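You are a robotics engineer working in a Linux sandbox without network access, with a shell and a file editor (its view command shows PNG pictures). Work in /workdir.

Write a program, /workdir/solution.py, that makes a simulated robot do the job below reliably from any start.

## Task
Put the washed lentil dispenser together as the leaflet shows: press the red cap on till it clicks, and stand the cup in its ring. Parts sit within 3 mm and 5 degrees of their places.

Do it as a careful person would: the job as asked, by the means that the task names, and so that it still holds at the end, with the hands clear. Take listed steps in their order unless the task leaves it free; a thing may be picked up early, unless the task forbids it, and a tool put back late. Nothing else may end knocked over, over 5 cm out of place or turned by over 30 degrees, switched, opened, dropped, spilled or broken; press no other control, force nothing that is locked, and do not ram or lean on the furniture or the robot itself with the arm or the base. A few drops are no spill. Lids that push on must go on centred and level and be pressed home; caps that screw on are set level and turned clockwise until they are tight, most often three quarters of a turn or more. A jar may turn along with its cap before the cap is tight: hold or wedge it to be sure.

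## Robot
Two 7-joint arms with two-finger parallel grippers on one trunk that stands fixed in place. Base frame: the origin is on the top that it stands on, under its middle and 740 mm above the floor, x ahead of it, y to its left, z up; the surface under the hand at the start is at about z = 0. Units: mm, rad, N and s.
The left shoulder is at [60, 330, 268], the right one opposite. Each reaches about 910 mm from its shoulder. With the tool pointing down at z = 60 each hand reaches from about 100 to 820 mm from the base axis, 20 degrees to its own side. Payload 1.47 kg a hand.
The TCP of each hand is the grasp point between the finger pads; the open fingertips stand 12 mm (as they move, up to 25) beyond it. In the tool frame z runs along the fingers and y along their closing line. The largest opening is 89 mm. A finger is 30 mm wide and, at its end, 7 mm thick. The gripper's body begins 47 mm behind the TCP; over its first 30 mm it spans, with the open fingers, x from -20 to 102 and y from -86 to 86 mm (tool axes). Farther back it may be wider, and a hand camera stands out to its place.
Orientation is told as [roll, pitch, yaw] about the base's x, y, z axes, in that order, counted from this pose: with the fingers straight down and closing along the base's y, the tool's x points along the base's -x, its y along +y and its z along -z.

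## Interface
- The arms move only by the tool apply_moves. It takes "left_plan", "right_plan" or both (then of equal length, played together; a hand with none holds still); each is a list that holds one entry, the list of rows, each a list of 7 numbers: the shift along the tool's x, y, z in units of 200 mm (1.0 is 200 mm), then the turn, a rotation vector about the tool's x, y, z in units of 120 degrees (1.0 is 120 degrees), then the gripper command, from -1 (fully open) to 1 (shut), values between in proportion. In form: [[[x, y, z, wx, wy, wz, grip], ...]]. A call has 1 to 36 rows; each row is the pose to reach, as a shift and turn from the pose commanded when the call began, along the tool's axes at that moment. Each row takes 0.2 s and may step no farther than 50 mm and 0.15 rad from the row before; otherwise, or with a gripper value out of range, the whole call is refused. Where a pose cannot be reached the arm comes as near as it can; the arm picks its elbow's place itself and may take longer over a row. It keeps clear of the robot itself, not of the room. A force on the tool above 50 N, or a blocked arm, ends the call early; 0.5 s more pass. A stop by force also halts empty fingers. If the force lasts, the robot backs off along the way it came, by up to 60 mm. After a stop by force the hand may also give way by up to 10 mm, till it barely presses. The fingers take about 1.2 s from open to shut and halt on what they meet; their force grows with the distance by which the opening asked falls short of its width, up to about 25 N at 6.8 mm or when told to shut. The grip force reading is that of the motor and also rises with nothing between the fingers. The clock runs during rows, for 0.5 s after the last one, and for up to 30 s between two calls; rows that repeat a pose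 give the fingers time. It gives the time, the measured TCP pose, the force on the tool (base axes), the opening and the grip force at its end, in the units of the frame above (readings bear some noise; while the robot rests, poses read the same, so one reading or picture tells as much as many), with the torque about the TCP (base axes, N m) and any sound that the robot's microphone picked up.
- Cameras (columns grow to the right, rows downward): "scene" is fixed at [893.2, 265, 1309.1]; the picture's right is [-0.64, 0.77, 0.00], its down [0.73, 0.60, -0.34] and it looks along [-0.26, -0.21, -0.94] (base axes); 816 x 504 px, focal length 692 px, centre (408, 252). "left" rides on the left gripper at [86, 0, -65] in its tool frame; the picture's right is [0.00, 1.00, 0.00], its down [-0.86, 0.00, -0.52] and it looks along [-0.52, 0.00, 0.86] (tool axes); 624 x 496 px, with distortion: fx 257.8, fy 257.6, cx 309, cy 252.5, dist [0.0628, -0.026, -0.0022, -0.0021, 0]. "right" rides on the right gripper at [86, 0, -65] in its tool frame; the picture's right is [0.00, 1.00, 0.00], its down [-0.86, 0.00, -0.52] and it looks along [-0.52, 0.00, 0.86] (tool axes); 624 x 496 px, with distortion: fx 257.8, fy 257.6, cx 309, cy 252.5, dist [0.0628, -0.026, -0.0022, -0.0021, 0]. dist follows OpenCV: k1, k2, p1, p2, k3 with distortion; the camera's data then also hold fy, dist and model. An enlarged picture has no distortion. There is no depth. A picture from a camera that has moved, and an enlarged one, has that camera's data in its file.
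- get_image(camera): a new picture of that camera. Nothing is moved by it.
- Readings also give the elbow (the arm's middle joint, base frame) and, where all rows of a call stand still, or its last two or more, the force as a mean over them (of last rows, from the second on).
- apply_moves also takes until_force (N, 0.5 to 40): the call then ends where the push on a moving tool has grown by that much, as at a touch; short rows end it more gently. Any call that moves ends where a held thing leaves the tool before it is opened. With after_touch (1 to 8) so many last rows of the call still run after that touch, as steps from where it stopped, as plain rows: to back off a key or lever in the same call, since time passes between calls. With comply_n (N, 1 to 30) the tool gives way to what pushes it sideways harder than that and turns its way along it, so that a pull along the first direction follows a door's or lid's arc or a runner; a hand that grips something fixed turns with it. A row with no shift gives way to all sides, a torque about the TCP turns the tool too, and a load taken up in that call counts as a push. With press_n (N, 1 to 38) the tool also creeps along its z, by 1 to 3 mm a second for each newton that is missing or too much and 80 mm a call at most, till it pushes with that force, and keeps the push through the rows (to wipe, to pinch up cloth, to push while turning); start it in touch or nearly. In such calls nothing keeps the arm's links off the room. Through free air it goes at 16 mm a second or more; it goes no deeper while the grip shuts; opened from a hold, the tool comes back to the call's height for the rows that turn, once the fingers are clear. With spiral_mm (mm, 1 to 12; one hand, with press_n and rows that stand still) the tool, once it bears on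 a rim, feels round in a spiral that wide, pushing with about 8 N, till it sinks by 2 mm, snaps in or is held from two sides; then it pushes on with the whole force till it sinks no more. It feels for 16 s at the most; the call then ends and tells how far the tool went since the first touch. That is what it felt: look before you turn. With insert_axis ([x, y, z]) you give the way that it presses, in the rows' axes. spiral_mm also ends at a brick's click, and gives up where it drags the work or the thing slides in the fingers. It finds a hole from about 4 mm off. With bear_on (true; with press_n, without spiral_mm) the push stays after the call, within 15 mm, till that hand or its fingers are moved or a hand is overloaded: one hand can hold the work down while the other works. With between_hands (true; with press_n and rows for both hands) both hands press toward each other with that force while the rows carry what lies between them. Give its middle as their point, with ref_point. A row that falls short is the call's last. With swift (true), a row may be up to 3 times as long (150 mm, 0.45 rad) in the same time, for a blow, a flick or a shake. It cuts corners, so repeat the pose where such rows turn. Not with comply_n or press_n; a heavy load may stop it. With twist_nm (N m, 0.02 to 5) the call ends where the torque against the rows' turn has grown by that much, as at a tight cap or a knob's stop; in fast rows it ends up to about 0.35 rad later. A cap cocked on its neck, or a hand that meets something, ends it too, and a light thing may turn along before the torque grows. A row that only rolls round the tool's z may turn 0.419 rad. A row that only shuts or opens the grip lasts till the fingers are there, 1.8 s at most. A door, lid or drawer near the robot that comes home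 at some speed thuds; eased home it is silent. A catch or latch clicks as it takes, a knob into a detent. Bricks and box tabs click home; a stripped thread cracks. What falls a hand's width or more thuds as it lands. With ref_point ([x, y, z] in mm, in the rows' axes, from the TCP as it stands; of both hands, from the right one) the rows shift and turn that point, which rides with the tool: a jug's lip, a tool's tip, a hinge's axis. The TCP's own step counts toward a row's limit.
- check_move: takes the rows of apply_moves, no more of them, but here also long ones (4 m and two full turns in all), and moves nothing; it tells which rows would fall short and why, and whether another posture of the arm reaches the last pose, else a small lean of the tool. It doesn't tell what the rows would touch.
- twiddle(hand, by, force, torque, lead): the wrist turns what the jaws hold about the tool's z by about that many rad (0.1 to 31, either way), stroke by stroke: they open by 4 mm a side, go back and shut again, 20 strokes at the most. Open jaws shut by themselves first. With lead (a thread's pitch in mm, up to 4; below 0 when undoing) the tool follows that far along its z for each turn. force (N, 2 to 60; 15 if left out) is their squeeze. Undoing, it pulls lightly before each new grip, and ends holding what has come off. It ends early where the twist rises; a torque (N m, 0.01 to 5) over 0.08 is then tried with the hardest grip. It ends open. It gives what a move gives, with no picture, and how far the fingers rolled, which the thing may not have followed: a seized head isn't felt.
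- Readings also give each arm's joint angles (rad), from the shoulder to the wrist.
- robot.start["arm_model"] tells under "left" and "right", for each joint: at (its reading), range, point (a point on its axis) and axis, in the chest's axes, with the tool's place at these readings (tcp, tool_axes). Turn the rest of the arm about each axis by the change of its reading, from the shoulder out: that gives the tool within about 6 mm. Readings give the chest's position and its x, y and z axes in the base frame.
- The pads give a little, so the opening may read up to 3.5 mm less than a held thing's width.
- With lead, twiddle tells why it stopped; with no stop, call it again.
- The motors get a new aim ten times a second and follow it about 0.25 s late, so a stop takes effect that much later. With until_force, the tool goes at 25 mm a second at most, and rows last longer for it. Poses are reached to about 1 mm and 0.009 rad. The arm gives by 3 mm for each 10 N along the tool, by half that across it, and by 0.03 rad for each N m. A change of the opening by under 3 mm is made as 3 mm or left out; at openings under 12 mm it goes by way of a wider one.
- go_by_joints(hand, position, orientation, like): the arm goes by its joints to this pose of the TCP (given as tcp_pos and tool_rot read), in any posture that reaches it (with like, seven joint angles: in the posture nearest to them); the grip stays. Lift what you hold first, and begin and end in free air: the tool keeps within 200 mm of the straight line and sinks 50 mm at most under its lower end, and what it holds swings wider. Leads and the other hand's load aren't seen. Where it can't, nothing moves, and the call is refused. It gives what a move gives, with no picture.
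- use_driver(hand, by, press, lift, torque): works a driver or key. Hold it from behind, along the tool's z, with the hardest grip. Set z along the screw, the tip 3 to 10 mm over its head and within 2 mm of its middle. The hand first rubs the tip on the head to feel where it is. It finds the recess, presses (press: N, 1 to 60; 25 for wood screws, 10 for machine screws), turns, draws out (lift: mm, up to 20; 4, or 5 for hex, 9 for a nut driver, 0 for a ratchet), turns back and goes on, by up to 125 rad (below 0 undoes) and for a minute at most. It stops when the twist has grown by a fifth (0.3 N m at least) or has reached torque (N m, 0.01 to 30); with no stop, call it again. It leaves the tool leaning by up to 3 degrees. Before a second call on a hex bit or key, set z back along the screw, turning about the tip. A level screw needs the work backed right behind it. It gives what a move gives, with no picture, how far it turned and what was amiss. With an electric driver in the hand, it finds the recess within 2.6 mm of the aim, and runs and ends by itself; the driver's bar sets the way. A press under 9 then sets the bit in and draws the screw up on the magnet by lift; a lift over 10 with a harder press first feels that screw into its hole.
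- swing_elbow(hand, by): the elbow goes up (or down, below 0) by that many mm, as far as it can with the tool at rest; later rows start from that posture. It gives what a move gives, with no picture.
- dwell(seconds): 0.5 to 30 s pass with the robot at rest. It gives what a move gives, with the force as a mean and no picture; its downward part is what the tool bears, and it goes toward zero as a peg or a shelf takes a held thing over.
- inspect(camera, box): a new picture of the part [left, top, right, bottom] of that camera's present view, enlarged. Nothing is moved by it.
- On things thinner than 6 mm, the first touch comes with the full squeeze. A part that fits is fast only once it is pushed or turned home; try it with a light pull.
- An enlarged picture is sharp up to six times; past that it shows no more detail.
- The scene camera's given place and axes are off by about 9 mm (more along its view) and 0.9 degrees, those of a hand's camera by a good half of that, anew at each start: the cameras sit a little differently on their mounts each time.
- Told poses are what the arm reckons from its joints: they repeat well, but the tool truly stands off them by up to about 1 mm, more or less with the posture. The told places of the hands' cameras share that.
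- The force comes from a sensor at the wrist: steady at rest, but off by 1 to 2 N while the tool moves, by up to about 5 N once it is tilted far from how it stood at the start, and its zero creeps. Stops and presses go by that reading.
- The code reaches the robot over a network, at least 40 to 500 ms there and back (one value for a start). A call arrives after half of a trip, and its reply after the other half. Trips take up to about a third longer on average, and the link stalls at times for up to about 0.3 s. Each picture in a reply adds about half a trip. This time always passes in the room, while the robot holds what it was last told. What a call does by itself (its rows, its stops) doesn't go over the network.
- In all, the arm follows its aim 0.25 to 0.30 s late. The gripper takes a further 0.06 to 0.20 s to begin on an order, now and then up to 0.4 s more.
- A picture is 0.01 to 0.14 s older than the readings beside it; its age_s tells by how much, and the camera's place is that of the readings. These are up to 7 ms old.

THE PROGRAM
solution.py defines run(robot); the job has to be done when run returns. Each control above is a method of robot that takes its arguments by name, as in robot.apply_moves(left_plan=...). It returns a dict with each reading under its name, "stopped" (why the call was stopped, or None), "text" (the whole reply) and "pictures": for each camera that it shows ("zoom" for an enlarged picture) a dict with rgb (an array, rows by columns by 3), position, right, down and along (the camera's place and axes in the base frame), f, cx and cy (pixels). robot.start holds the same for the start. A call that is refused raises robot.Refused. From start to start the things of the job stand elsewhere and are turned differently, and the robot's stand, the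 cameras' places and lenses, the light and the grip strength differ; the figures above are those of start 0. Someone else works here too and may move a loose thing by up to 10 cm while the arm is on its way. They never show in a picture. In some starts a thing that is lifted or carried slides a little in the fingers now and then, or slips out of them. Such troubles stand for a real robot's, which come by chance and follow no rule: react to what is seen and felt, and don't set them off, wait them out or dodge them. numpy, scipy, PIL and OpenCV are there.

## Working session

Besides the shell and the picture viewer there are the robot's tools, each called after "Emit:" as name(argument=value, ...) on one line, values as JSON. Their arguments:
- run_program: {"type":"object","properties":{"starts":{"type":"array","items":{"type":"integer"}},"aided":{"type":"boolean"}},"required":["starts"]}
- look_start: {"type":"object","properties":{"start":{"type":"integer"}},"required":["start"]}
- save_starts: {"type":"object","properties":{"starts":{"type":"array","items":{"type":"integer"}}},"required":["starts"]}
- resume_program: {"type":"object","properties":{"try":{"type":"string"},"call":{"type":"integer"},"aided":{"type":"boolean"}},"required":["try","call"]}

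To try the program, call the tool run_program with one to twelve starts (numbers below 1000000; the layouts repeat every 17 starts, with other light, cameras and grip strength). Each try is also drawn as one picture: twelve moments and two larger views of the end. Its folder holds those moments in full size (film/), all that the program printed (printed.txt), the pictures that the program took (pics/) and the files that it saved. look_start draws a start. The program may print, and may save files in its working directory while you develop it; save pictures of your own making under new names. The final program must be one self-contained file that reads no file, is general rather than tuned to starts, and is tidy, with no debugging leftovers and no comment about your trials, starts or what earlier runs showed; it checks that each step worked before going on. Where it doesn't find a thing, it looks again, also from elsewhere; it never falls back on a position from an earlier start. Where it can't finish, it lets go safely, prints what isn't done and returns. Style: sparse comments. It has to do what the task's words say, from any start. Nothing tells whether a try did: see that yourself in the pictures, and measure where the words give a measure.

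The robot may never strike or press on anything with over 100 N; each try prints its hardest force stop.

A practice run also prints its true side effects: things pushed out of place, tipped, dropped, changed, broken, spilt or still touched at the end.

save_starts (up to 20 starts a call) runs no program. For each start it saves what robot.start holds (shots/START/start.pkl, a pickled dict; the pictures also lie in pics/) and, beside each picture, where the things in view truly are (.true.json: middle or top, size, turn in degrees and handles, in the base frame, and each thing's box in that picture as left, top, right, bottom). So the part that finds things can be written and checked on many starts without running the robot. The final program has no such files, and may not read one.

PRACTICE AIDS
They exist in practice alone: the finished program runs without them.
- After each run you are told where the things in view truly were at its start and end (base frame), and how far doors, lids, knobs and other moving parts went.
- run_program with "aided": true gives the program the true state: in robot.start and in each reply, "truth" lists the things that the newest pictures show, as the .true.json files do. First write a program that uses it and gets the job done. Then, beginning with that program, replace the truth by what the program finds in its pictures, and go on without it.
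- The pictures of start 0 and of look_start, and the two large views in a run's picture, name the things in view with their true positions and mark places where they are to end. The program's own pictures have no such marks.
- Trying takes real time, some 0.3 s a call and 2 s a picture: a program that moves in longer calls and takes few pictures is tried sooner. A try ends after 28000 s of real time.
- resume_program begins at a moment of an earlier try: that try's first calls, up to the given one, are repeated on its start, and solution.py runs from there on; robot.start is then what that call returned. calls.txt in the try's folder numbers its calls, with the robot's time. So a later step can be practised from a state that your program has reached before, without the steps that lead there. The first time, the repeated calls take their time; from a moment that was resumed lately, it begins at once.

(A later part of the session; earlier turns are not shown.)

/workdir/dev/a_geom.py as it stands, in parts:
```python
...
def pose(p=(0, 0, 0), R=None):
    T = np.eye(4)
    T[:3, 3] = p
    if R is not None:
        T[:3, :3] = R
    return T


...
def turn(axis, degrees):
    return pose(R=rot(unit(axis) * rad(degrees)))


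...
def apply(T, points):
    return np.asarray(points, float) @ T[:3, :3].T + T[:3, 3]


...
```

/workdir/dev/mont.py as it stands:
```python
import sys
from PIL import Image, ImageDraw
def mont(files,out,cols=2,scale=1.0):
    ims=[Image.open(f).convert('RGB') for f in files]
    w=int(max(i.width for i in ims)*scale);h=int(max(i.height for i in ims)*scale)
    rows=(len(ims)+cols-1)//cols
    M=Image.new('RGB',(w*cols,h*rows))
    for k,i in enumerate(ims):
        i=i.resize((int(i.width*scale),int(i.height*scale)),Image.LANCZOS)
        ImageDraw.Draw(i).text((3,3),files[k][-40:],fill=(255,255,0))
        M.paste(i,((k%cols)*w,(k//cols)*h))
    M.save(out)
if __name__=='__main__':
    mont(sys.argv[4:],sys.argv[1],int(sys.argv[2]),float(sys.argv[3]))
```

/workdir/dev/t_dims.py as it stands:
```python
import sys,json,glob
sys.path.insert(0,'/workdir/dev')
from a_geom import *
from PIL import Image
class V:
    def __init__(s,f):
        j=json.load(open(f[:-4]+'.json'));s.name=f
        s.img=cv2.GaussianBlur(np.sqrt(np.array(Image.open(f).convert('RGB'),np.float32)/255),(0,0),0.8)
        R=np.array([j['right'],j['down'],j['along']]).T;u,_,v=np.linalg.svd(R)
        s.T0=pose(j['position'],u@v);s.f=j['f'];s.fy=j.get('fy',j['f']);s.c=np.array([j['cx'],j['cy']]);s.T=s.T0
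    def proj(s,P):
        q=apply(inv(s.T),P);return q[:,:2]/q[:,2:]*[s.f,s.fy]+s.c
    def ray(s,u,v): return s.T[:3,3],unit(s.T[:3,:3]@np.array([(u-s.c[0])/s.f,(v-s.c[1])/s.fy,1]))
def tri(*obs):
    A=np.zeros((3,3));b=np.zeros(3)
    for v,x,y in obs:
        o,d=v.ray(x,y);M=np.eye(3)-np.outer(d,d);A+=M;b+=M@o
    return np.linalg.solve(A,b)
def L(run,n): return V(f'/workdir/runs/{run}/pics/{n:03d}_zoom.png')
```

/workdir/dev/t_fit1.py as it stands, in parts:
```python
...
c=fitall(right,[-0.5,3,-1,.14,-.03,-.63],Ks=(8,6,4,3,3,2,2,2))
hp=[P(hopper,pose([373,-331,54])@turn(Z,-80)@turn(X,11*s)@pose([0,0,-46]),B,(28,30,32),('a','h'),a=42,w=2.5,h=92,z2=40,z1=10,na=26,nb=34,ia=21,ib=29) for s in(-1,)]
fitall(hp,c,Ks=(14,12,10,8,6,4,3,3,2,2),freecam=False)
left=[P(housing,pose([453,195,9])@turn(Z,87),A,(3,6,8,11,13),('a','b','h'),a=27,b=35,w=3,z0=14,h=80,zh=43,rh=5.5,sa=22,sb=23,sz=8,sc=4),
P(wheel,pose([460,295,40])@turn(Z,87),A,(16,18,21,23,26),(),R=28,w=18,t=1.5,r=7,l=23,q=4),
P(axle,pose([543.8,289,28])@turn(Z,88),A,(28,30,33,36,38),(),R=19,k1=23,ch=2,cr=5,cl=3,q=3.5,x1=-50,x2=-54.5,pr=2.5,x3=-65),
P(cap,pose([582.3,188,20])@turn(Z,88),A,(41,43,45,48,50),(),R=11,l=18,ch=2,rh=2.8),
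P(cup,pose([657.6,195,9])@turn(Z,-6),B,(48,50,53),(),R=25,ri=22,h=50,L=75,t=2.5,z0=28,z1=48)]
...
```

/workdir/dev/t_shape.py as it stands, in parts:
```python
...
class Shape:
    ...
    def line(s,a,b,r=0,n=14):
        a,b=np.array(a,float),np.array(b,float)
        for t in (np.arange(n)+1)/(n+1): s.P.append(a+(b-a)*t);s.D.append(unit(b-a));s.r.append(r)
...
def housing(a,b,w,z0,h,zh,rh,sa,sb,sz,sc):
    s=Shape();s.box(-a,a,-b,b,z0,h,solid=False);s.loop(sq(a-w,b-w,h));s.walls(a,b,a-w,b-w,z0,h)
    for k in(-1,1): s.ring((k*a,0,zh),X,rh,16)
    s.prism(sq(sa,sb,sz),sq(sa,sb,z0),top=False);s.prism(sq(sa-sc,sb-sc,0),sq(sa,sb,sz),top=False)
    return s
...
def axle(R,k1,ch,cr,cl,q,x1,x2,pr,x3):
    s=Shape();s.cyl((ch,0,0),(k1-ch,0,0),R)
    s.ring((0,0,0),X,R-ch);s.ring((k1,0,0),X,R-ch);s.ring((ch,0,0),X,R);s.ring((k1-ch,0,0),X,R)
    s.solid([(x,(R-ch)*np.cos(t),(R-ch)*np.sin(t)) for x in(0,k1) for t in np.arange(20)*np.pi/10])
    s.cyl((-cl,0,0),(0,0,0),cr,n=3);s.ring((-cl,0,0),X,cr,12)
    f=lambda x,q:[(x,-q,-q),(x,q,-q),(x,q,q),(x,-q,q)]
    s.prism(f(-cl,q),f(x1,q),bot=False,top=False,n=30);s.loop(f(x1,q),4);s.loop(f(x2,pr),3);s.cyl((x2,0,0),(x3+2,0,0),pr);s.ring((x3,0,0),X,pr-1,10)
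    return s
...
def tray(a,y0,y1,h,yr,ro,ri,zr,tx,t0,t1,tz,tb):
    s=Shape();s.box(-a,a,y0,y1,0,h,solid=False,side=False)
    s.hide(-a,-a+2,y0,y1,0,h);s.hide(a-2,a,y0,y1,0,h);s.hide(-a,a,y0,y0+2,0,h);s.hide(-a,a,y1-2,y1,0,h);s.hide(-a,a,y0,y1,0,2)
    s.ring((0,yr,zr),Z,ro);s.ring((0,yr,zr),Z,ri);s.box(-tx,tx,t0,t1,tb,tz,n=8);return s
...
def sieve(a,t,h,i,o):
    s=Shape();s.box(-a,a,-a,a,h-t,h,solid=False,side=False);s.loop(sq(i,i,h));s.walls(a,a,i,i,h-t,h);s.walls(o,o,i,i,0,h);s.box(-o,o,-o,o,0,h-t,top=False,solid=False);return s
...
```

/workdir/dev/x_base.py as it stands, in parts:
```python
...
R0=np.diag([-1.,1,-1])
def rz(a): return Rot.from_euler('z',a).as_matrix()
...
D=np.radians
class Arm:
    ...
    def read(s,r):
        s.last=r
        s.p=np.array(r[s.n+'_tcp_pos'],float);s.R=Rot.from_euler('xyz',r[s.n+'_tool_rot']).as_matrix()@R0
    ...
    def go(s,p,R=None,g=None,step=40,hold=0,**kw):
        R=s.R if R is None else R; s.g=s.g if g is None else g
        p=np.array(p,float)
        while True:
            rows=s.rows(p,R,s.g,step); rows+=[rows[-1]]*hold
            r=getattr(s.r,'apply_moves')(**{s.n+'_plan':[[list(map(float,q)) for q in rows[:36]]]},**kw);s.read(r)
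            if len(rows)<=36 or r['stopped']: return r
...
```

View /workdir/view/m.png

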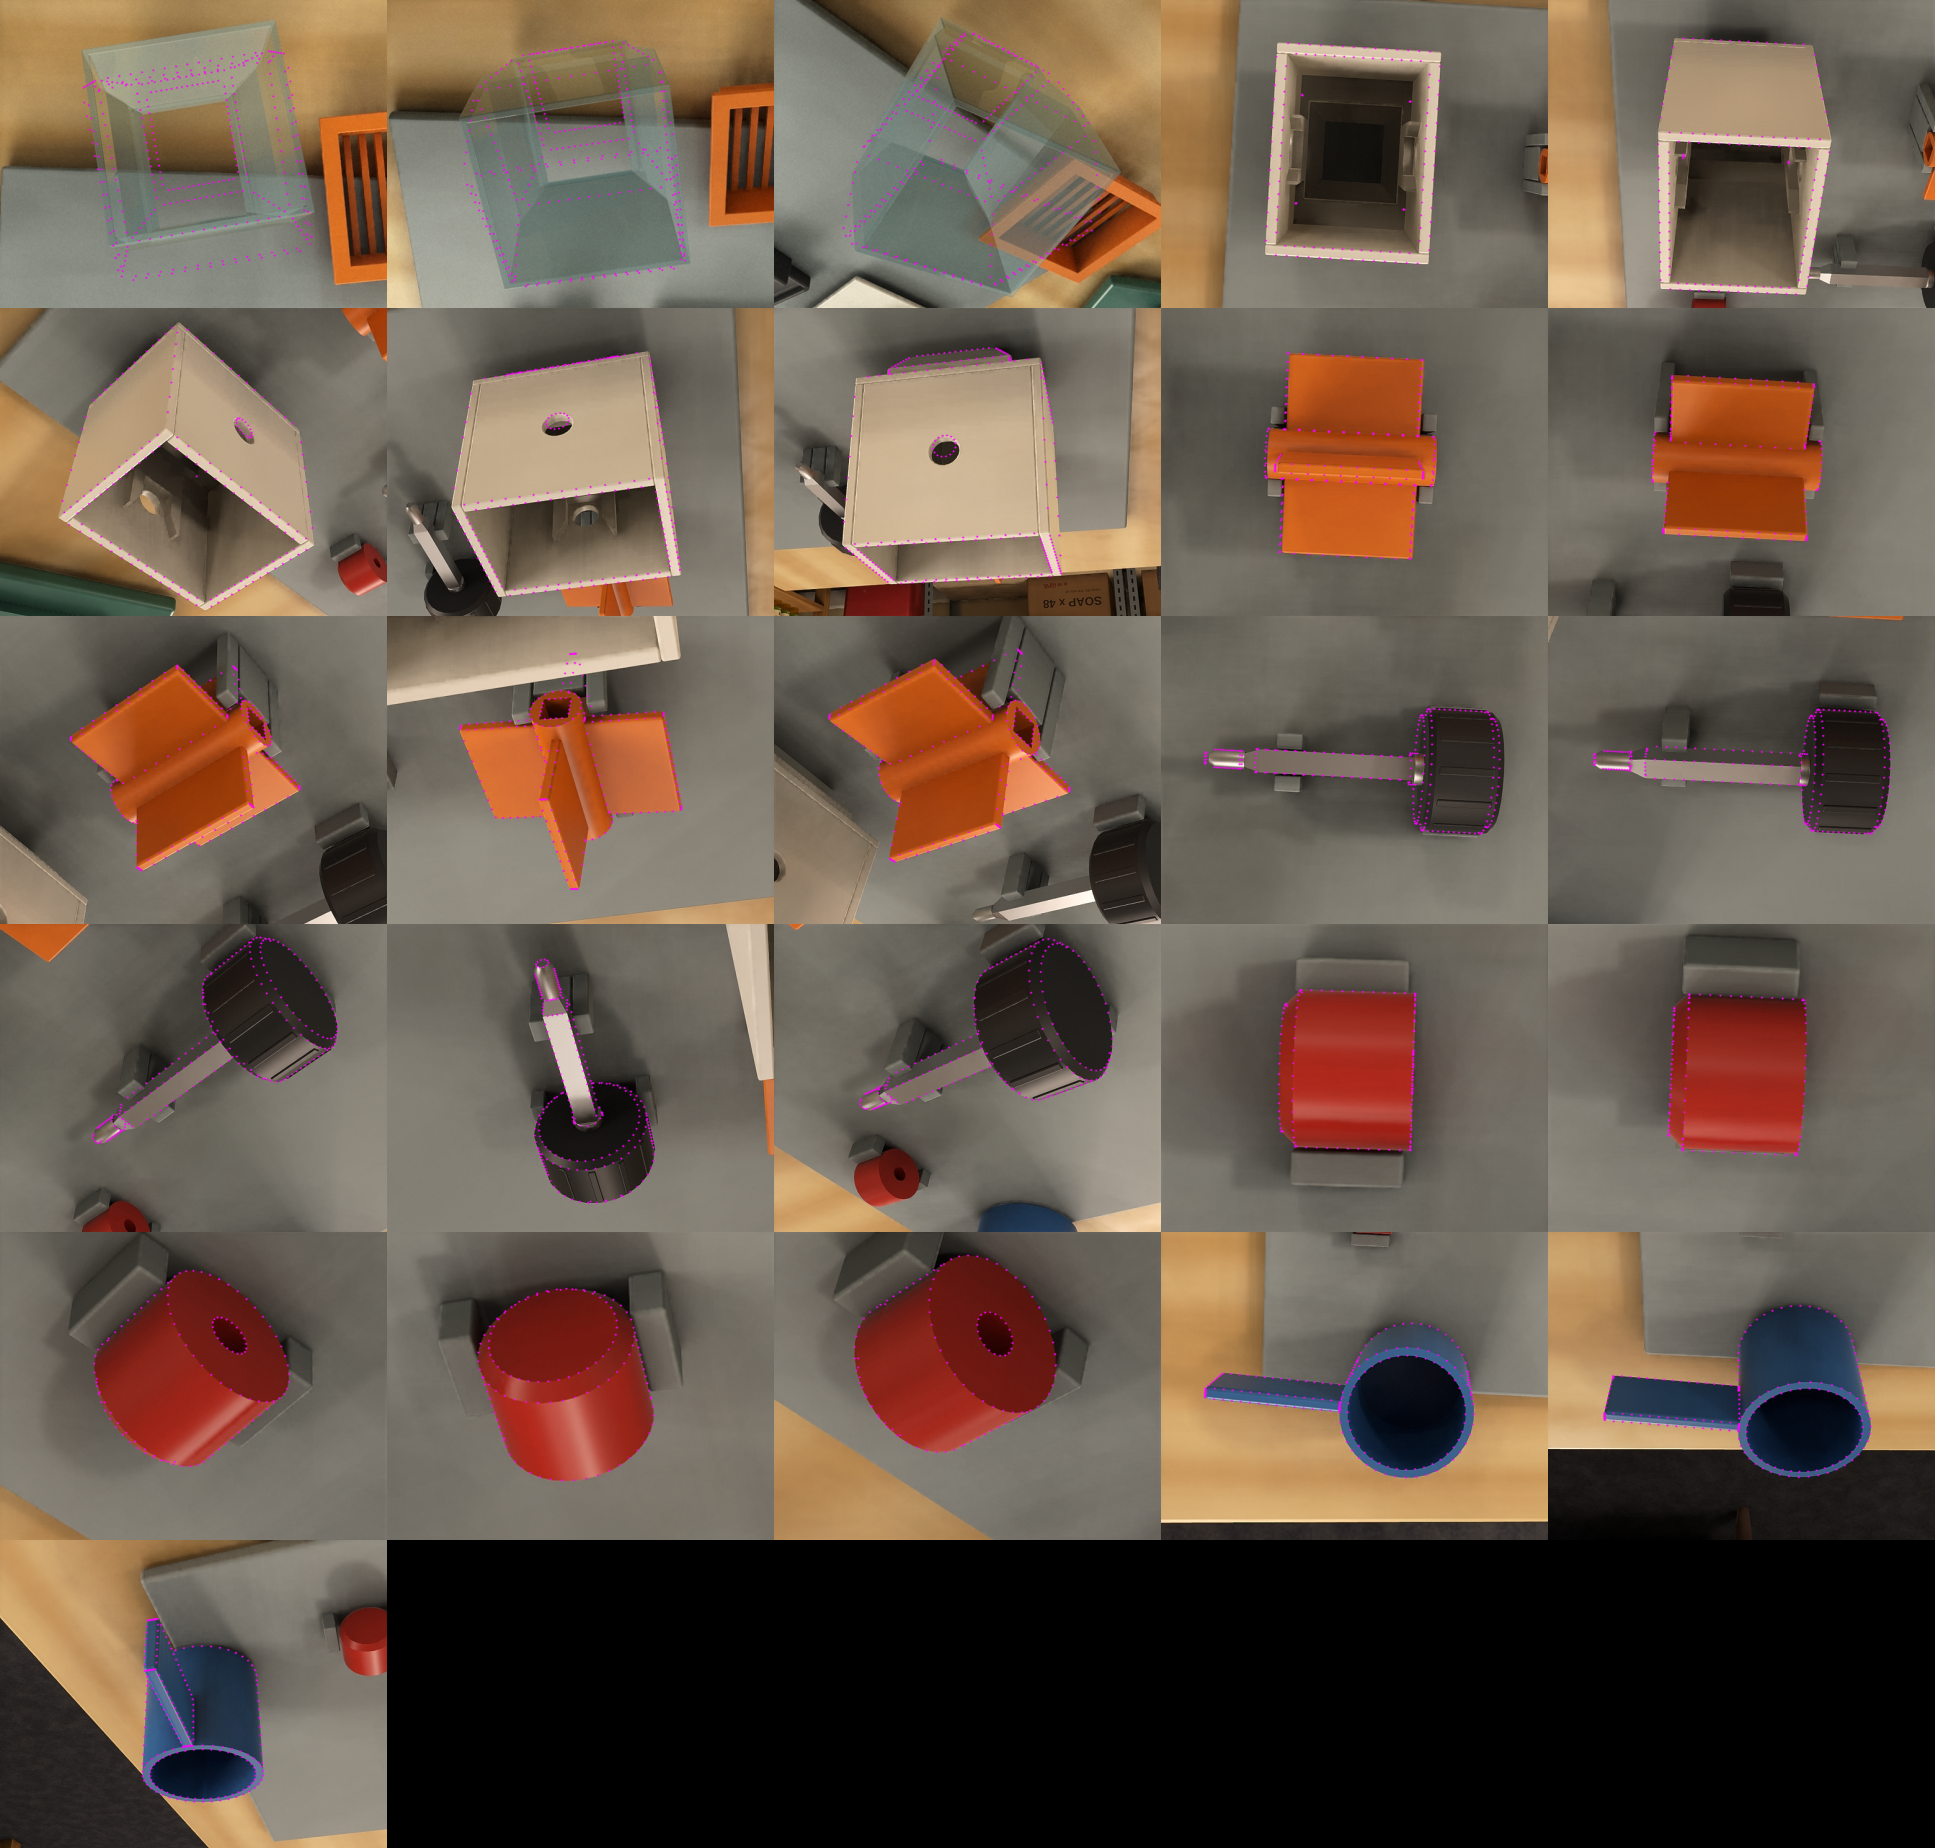

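```bash
cd /workdir/dev; rm ../view/m.png; sed -i 's/for s in(-1,)/for s in(1,)/; s/zh=43,rh=5.5/zh=48.5,rh=5.6/; s/draw(hp+left,.*/draw(hp+[dict(left[0],views=left[0]["views"][2:])],"..\/view\/m.png",3,.8)/' t_fit1.py
cat >> t_fit1.py <<'E'
np.set_printoptions(suppress=True,precision=1)
def loc(p,*o): print(p['build'].__name__,apply(inv(pose(p['T'][:3,3])@turn(Z,87)),tri(*[(p['views'][i],u,v) for i,u,v in o])))
loc(left[3],(0,219,57),(1,218,67),(2,111,163));loc(left[3],(0,400,62),(1,405,74),(2,225,53));loc(left[3],(0,390,424),(2,503,250),(4,494,250))
loc(left[2],(0,188,191),(1,187,195),(2,192,268));loc(left[2],(0,226,283),(2,281,297),(4,270,277));loc(left[2],(1,438,128),(0,434,146),(2,323,58))
loc(left[1],(0,444,173),(1,444,190),(2,368,118));loc(left[1],(0,437,316),(2,453,216),(4,443,227))
loc(left[0],(0,212,185),(2,200,318),(3,372,364));loc(left[0],(0,205,296),(2,281,372),(3,270,377))
E
python3 t_fit1.py | grep  '^hop\|^hous\|\[ *-\?[0-9]' | grep -v 'cam\|view' | grep 'hop\|hous\|^[a-z]* \['; ls ../view/m.png
```

```text
hopper rms 0.61 [ 382.1 -328.9    7.9] yaw -79.5 tilt 11.2 {'a': 42.0, 'w': 2.7, 'h': 92.0, 'z2': 42.7, 'z1': 8.0, 'na': 25.8, 'nb': 32.3, 'ia': 22.3, 'ib': 30.1}
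housing rms 0.66 [454.2 195.4   9.3] yaw 86.8 tilt 0.4 {'a': 27.0, 'b': 35.0, 'w': 3.0, 'z0': 14.0, 'h': 80.0, 'zh': 48.5, 'rh': 5.6, 'sa': 22.0, 'sb': 23.0, 'sz': 8.0, 'sc': 4.0}
housing rms 0.35 [454.2 195.2   9.3] yaw 86.9 tilt 0.2 {'a': 27.0, 'b': 35.0, 'w': 3.3, 'z0': 13.9, 'h': 80.0, 'zh': 48.0, 'rh': 5.4, 'sa': 23.3, 'sb': 23.5, 'sz': 8.8, 'sc': 6.7}
housing rms 0.35 [454.2 195.2   9.2] yaw 86.9 tilt 0.2 {'a': 27.0, 'b': 35.0, 'w': 3.3, 'z0': 14.0, 'h': 80.0, 'zh': 47.9, 'rh': 5.5, 'sa': 23.3, 'sb': 23.4, 'sz': 8.9, 'sc': 6.7}
cap [-17.   15.3  -3.5]
cap [-1.  15.4 -3.6]
cap [ -1.  -16.5  -2.8]
axle [-44.9   8.8  -0.9]
axle [-36.5  -8.2   1. ]
axle [  2.8  20.7 -11. ]
wheel [23.3 12.9 -0.4]
wheel [ 23.3 -11.6   0.1]
housing [-13.1  16.4  81.2]
housing [-13.1  -5.9  81.3]
../view/m.png
```

View /workdir/view/m.png

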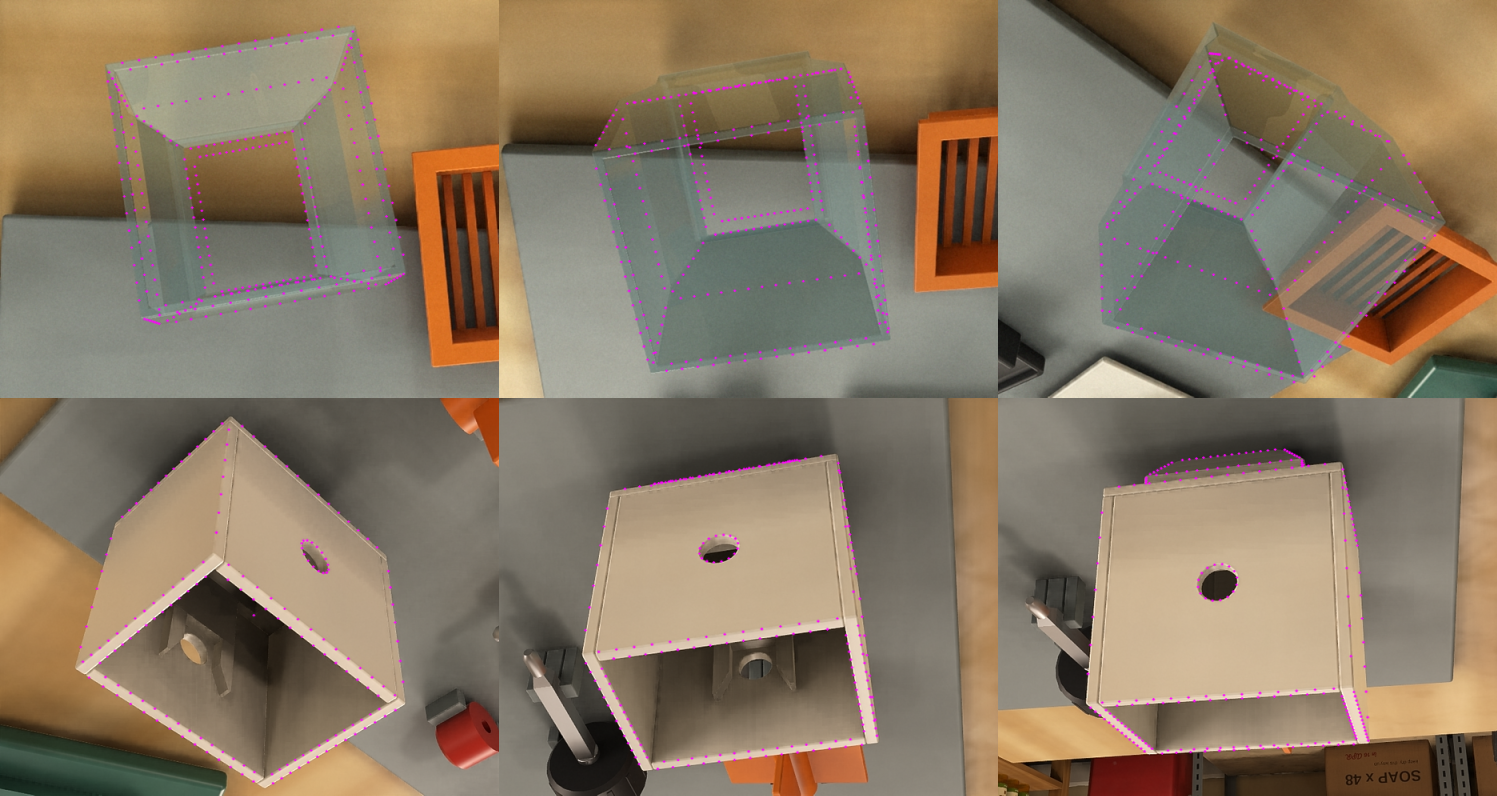

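```bash
cd /workdir
cat dev/x_base.py > solution.py; cat >> solution.py <<'E'
def szoom(robot,t,size):
    c=robot.start['pictures']['scene'];v=np.array(t)-c['position'];z=v@c['along'];u,w=c['cx']+c['f']*(v@c['right'])/z,c['cy']+c['f']*(v@c['down'])/z;h=c['f']*size/2/z
    return robot.inspect(camera='scene',box=[float(q) for q in(u-h*1.62,w-h,u+h*1.62,w+h)])
def gj(robot,A,p,R,**k):
    t=time.time();c0=A.last['clock']
    try: r=robot.go_by_joints(hand=A.n,position=[float(q) for q in p],orientation=[float(q) for q in Rot.from_matrix(R@R0.T).as_euler('xyz')],**k);A.read(r);print('GJ',round(time.time()-t,1),r['clock']-c0,r['text'].split('\n')[0:2],r[A.n+'_joint angles'],A.p)
    except robot.Refused as e: print('refused',e)
def run(robot):
    import pickle
    L,Rr=Arm(robot,'left'),Arm(robot,'right');log=[];cam=robot.start['pictures']['scene']['position']
    L.go([300,420,330])
    p=np.array([620,-100,330.]);c=p-[110,0,0];v=(cam-c)/np.linalg.norm(cam-c);z=np.array([1,0,0.])-v*v[0];z/=np.linalg.norm(z)
    for k,x in enumerate((v,np.cross(z,v),np.cross(z,v),np.cross(z,v))):
        R=np.array([x,np.cross(z,x),z]).T
        if k==2: R=np.array([-v,np.cross(z,-v),z]).T;Rr.go(Rr.p,g=1,hold=8)
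        if k==3: Rr.go(Rr.p,g=0.1,hold=8);R=np.array([-v,np.cross(z,-v),z]).T
        gj(robot,Rr,p,R);r=robot.dwell(seconds=0.5);Rr.read(r);szoom(robot,Rr.p-Rr.R[:,2]*130,240);log.append((Rr.p,Rr.R,r['right_finger_gap'],r['right_joint angles']));robot.get_image(camera='right')
    pickle.dump(log,open('log.pkl','wb'))
    gj(robot,Rr,[400,-300,300],rz(D(180))@R0,like=[0,0,0,1.5,0,1.5,0])
    J=[]
    def rec(r): J.append((r['right_joint angles'],Rr.p,Rr.R));print(r['right_joint angles'],Rr.p,r['right_elbow'])
    rec(Rr.last)
    for _ in range(2): rec(Rr.go(Rr.p,hold=10))
    for q,a in (([550,-300,200],180),([550,-50,200],180),([550,-50,200],90),([400,-300,300],90),([400,-300,300],180)): rec(Rr.go(q,rz(D(a))@R0))
    r=robot.swing_elbow(hand='right',by=-60);Rr.read(r);rec(r)
    for _ in range(2): rec(Rr.go(Rr.p,hold=10))
    for q,a in (([550,-300,200],180),([550,-50,200],180),([550,-50,200],90),([400,-300,300],90),([400,-300,300],180)): rec(Rr.go(q,rz(D(a))@R0))
    pickle.dump(J,open('J.pkl','wb'))
    S=np.array([485.5,-23.5,0]);Rs=rz(D(115))
    R=Rs@rz(D(180))@R0;R=Rs@R0
    Rr.go(S+Rs@[-100,-70,250],rz(D(115))@R0,g=1);Rr.go(S+Rs@[-100,-70,60]);r=Rr.go(Rr.p+[0,0,-70],until_force=3);print(r['text'])
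    Rr.go(Rr.p+[0,0,4]);r=Rr.go(S+Rs@[-80,-70,0]+[0,0,Rr.p[2]],until_force=15,step=3);print(r['stopped'],r['right_wrist_force'])
    for k in range(12):
        r=Rr.go(Rr.p+Rs@[9,0,0],until_force=15,step=3);print(r['stopped'],r['right_wrist_force'],Rs.T@(Rr.p-S))
        if r['stopped']: break
    Rr.go(Rr.p+Rs@[-20,0,0]);Rr.go(Rr.p+[0,0,200])
    print(robot.check_move(right_plan=[[[0,0,0,0,0,0,1],[3,0,0,0,0,0,1]]]))
E
```

```text
(no output)
```

Emit:
run_program(starts=[0])

```text
start 0: the program ran to its end; ended at 87 s after 46 calls; force stops 0; side effects: none; picture: runs/005_start0/film.png
truly, at the start (base frame, mm): dispenser stand middle [485.0, -23.0, 52.0], turned 115.0 degrees; drip tray middle [606.0, -351.0, 20.0], turned -104.0 degrees; wheel housing middle [453.0, 195.0, 49.0], turned 87.0 degrees; paddle wheel middle [460.0, 295.0, 39.0], turned -3.0 degrees; knob axle middle [543.0, 268.0, 28.0], turned 88.0 degrees; lentil hopper middle [373.0, -331.0, 54.0], turned -80.0 degrees; stone sieve middle [394.0, -216.0, 20.0], turned -84.0 degrees; hopper lid middle [586.0, -237.0, 24.0], turned 89.0 degrees; portion cup middle [655.0, 170.0, 34.0], turned -6.0 degrees; axle cap middle [582.0, 179.0, 20.0], turned 178.0 degrees; wheel board middle [528.0, 271.0, 20.0], turned 87.0 degrees; dispenser leaflet middle [194.0, 27.0, 133.0], turned 82.0 degrees; hopper board middle [525.0, -306.0, 5.0], turned 89.0 degrees
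truly, at the end (base frame, mm): dispenser stand middle [477.0, -12.0, 52.0], turned 122.0 degrees; drip tray middle [606.0, -351.0, 20.0], turned -104.0 degrees; wheel housing middle [453.0, 195.0, 49.0], turned 87.0 degrees; paddle wheel middle [460.0, 295.0, 39.0], turned -3.0 degrees; knob axle middle [543.0, 268.0, 28.0], turned 88.0 degrees; lentil hopper middle [373.0, -331.0, 54.0], turned -80.0 degrees; stone sieve middle [394.0, -216.0, 20.0], turned -84.0 degrees; hopper lid middle [586.0, -237.0, 24.0], turned 89.0 degrees; portion cup middle [655.0, 170.0, 34.0], turned -6.0 degrees; axle cap middle [582.0, 179.0, 20.0], turned 178.0 degrees; hopper board middle [525.0, -306.0, 5.0], turned 89.0 degrees; wheel board middle [528.0, 271.0, 20.0], turned 87.0 degrees; dispenser leaflet middle [194.0, 27.0, 133.0], turned 82.0 degrees
0.524, -0.41, 2.278, -0.202, 1.353, 0.284] [ 399.9 -300.   300.3] [-14.1, -407.0, 546.0]
[1.316, -0.86, -0.846, 2.236, -0.6, 1.559, 0.684] [ 400.3 -299.9  300.5] [48.0, -532.9, 486.1]
[1.311, -0.86, -0.843, 2.239, -0.599, 1.56, 0.682] [ 399.  -300.6  300.5] [47.0, -532.9, 484.9]
[1.311, -0.86, -0.843, 2.239, -0.599, 1.56, 0.682] [ 399.  -300.6  300.5] [46.8, -532.8, 486.0]
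[1.913, -0.66, -1.599, 1.96, -0.703, 1.253, 0.564] [ 550.3 -300.2  199.2] [169.9, -483.0, 498.9]
[2.723, -0.712, -1.888, 1.646, -0.7, 1.306, 0.96] [551.  -50.8 200.3] [267.0, -367.1, 479.1]
[2.854, -0.546, -2.129, 1.663, -0.492, 1.21, 2.407] [550.4 -49.5 200.1] [240.9, -337.2, 504.0]
[2.431, 0.609, -2.525, 2.269, 0.34, 1.398, 1.325] [ 399.  -299.1  299.8] [-21.1, -221.1, 532.9]
[2.517, 0.574, -2.587, 2.269, 0.297, 1.382, -0.195] [ 399.9 -299.5  300.1] [-22.0, -236.1, 538.1]
clock: 76.2
left_tcp_pos: [300.7, 419.3, 330.0]
left_tool_rot: [0.002, 0.0, 0.002]
left_wrist_force: [-0.2, 0.2, 0.3]
left_torque: [-0.03, -0.02, -0.01]
left_finger_gap: 88.8
left_gripper_force: 0.1
left_joint angles: [0.648, -1.004, -0.562, 2.347, -0.471, 1.705, -2.885]
left_elbow: [-100.9, 487.1, 462.8]
right_tcp_pos: [590.9, -84.9, 24.3]
right_tool_rot: [0.002, 0.002, 2.009]
right_wrist_force: [-0.5, -0.7, 0.7]
right_torque: [0.05, -0.03, -0.01]
right_finger_gap: 0.0
right_gripper_force: 20.4
right_joint angles: [2.894, -0.878, -2.302, 1.693, -0.787, 0.946, 2.037]
right_elbow: [309.9, -352.8, 427.9]
right joints allow a turn about the tool's z of: [1.047, -5.236]
chest position: [0.1, -0.0, 267.9]
chest axes: [[1.0, 0.0, 0.0], [0.0, 1.0, 0.0], [0.0, 0.0, 1.0]]
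stopped in row 2 (right hand): the force on the tool changed by as much as was asked; the commanded pose now lies on the row's line, as far along as the tool got
None [1.6, -6.0, 1.1]
None [4.1, -9.6, 3.5] [-80.14597973 -71.3100409   29.7       ]
None [5.8, -8.7, 3.6] [-71.13224693 -72.09274198  30.5       ]
stopped in row 3 (right hand): the force on the tool changed by as much as was asked; the commanded pose now lies on the row's line, as far along as the tool got [0.1, 0.1, 0.0] [-65.74325722 -72.84026449  30.7       ]
{'stopped': None, 'text': 'right hand would fall short: row 2 (row 2: the arm is stretched; short by 218.0 mm and 0.0 rad; no clear posture reaches the last pose from here)', 'right hand would fall short': 'row 2 (row 2: the arm is stretched; short by 218.0 mm and 0.0 rad; no clear posture reaches the last pose from here)', 'pictures': {}}
```

```bash
cd /workdir; R=$(ls -d runs/*|tail -1); head -c 3500 $R/printed.txt; ls $R $R/pics
```

```text
GJ 2.1 5.7 ['clock: 5.7', 'left_tcp_pos: [300.7, 419.2, 330.0]'] [1.185, 0.354, -0.459, 1.957, 1.477, -0.738, -1.267] [620.1 -99.6 330.1]
GJ 1.5 2.8 ['clock: 9.6', 'left_tcp_pos: [300.7, 419.2, 330.0]'] [0.59, 0.33, 0.223, 1.944, 1.374, -0.916, 0.251] [ 620.1 -100.7  330.9]
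GJ 1.6 2.5999999999999996 ['clock: 17.2', 'left_tcp_pos: [300.7, 419.3, 330.0]'] [0.576, 0.333, 0.239, 1.95, 1.36, -0.925, 1.829] [619.7 -99.7 330.1]
GJ 0.4 0.9000000000000021 ['clock: 22.8', 'left_tcp_pos: [300.7, 419.2, 330.0]'] [0.576, 0.333, 0.239, 1.95, 1.36, -0.925, 1.831] [619.8 -99.8 329.8]
GJ 2.1 3.6000000000000014 ['clock: 27.5', 'left_tcp_pos: [300.7, 419.2, 330.0]'] [0.047, -0.471, 0.031, 2.283, 0.017, 1.326, 0.07] [ 400.3 -300.1  299.8]
[0.047, -0.471, 0.031, 2.283, 0.017, 1.326, 0.07] [ 400.3 -300.1  299.8] [-26.0, -331.9, 552.8]
[0.047, -0.471, 0.031, 2.283, 0.016, 1.328, 0.072] [ 400.3 -300.   299.8] [-26.0, -331.9, 552.8]
[0.047, -0.471, 0.031, 2.283, 0.016, 1.328, 0.072] [ 400.3 -300.   299.8] [-26.0, -331.9, 552.8]
[0.035, 0.098, 0.026, 2.009, -0.002, 1.035, 0.059] [ 549.9 -300.1  199.5] [141.1, -325.9, 554.0]
[0.342, 0.351, 0.206, 1.676, -0.08, 1.133, 0.574] [550.7 -50.7 200.1] [197.0, -270.0, 526.0]
[0.518, 0.335, 0.003, 1.693, -0.005, 1.11, 2.098] [549.7 -50.  198.9] [187.2, -258.1, 526.9]
[0.3, -0.468, -0.175, 2.272, -0.077, 1.333, 1.733] [ 402.  -300.   299.7] [-19.9, -363.8, 552.9]
[0.604, -0.524, -0.41, 2.278, -0.202, 1.353, 0.284] [ 399.9 -300.   300.3] [-14.1, -407.0, 546.0]
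[1.316, -0.86, -0.846, 2.236, -0.6, 1.559, 0.684] [ 400.3 -299.9  300.5] [48.0, -532.9, 486.1]
[1.311, -0.86, -0.843, 2.239, -0.599, 1.56, 0.682] [ 399.  -300.6  300.5] [47.0, -532.9, 484.9]
[1.311, -0.86, -0.843, 2.239, -0.599, 1.56, 0.682] [ 399.  -300.6  300.5] [46.8, -532.8, 486.0]
[1.913, -0.66, -1.599, 1.96, -0.703, 1.253, 0.564] [ 550.3 -300.2  199.2] [169.9, -483.0, 498.9]
[2.723, -0.712, -1.888, 1.646, -0.7, 1.306, 0.96] [551.  -50.8 200.3] [267.0, -367.1, 479.1]
[2.854, -0.546, -2.129, 1.663, -0.492, 1.21, 2.407] [550.4 -49.5 200.1] [240.9, -337.2, 504.0]
[2.431, 0.609, -2.525, 2.269, 0.34, 1.398, 1.325] [ 399.  -299.1  299.8] [-21.1, -221.1, 532.9]
[2.517, 0.574, -2.587, 2.269, 0.297, 1.382, -0.195] [ 399.9 -299.5  300.1] [-22.0, -236.1, 538.1]
clock: 76.2
left_tcp_pos: [300.7, 419.3, 330.0]
left_tool_rot: [0.002, 0.0, 0.002]
left_wrist_force: [-0.2, 0.2, 0.3]
left_torque: [-0.03, -0.02, -0.01]
left_finger_gap: 88.8
left_gripper_force: 0.1
left_joint angles: [0.648, -1.004, -0.562, 2.347, -0.471, 1.705, -2.885]
left_elbow: [-100.9, 487.1, 462.8]
right_tcp_pos: [590.9, -84.9, 24.3]
right_tool_rot: [0.002, 0.002, 2.009]
right_wrist_force: [-0.5, -0.7, 0.7]
right_torque: [0.05, -0.03, -0.01]
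right_finger_gap: 0.0
right_gripper_force: 20.4
right_joint angles: [2.894, -0.878, -2.302, 1.693, -0.787, 0.946, 2.037]
right_elbow: [309.9, -352.8, 427.9]
right joints allow a turn about the tool's z of: [1.047, -5.236]
chest position: [0.1, -0.0, 267.9]
chest axes: [[1.0, 0.0, 0.0], [0.0, 1.0, 0.0], [0.0, 0.0, 1.0]]
stopped in row 2 (right hand): the force on the tool changed by as much as was asked; the commanded pose now lies on the row's line, as far along as the tool got
None [1.6, -6.0, 1.1]
None [4.1, -9.6, 3.5] [-80.14597973 -71.3100409   29.7       ]
None [5.8, -8.7, 3.6] [-71.13224693 -72.09274198  30.5       ]
stopped in row 3 (right hand): the force on the tool changed by as much as was asked; the commanded pose now lies on the row's line, as far along as the runs/005_start0:
J.pkl
calls.txt
film
film.png
log.pkl
pics
printed.txt
solution.py

runs/005_start0/pics:
000_left.json
000_left.png
000_right.json
000_right.png
000_scene.json
000_scene.png
005_zoom.json
005_zoom.png
006_right.json
006_right.png
010_zoom.json
010_zoom.png
011_right.json
011_right.png
016_zoom.json
016_zoom.png
017_right.json
017_right.png
022_zoom.json
022_zoom.png
023_right.json
023_right.png
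```

```bash
cd /workdir/dev; rm ../view/m.png; cat > t_grip.py <<'E'
from t_dims import *
import pickle
log=pickle.load(open('../runs/005_start0/log.pkl','rb'));ims=[]
for k,n in enumerate((5,10,16,22)):
    v=L('005_start0',n);p,R,g,q=log[k];T=pose(p,R);im=cv2.imread(v.name);print(g)
    ax=X if k==1 else Y
    for a in range(-100,101,20):
        u=v.proj(apply(T,[ax*a+Z*40,ax*a-Z*280])).astype(int);cv2.line(im,tuple(u[0]),tuple(u[1]),(0,255,0) if a else (0,0,255),1);cv2.putText(im,str(a),tuple(u[0]),0,.4,(0,255,255))
    for z in range(-280,41,20):
        u=v.proj(apply(T,[ax*100+Z*z,-ax*100+Z*z])).astype(int);cv2.line(im,tuple(u[0]),tuple(u[1]),(0,255,0) if z else (0,0,255),1);cv2.putText(im,str(z),tuple(u[0]),0,.4,(0,255,255))
    ims.append(cv2.addWeighted(im,.5,cv2.imread(v.name),.5,20))
cv2.imwrite('../view/m.png',np.vstack([np.hstack(ims[:2]),np.hstack(ims[2:])]))
E
python3 t_grip.py; cd ..;python3 dev/mont.py view/m2.png 3 1 runs/005_start0/pics/0{06,17,23}_right.png
```

```text
88.8
88.8
0.0
39.9
```

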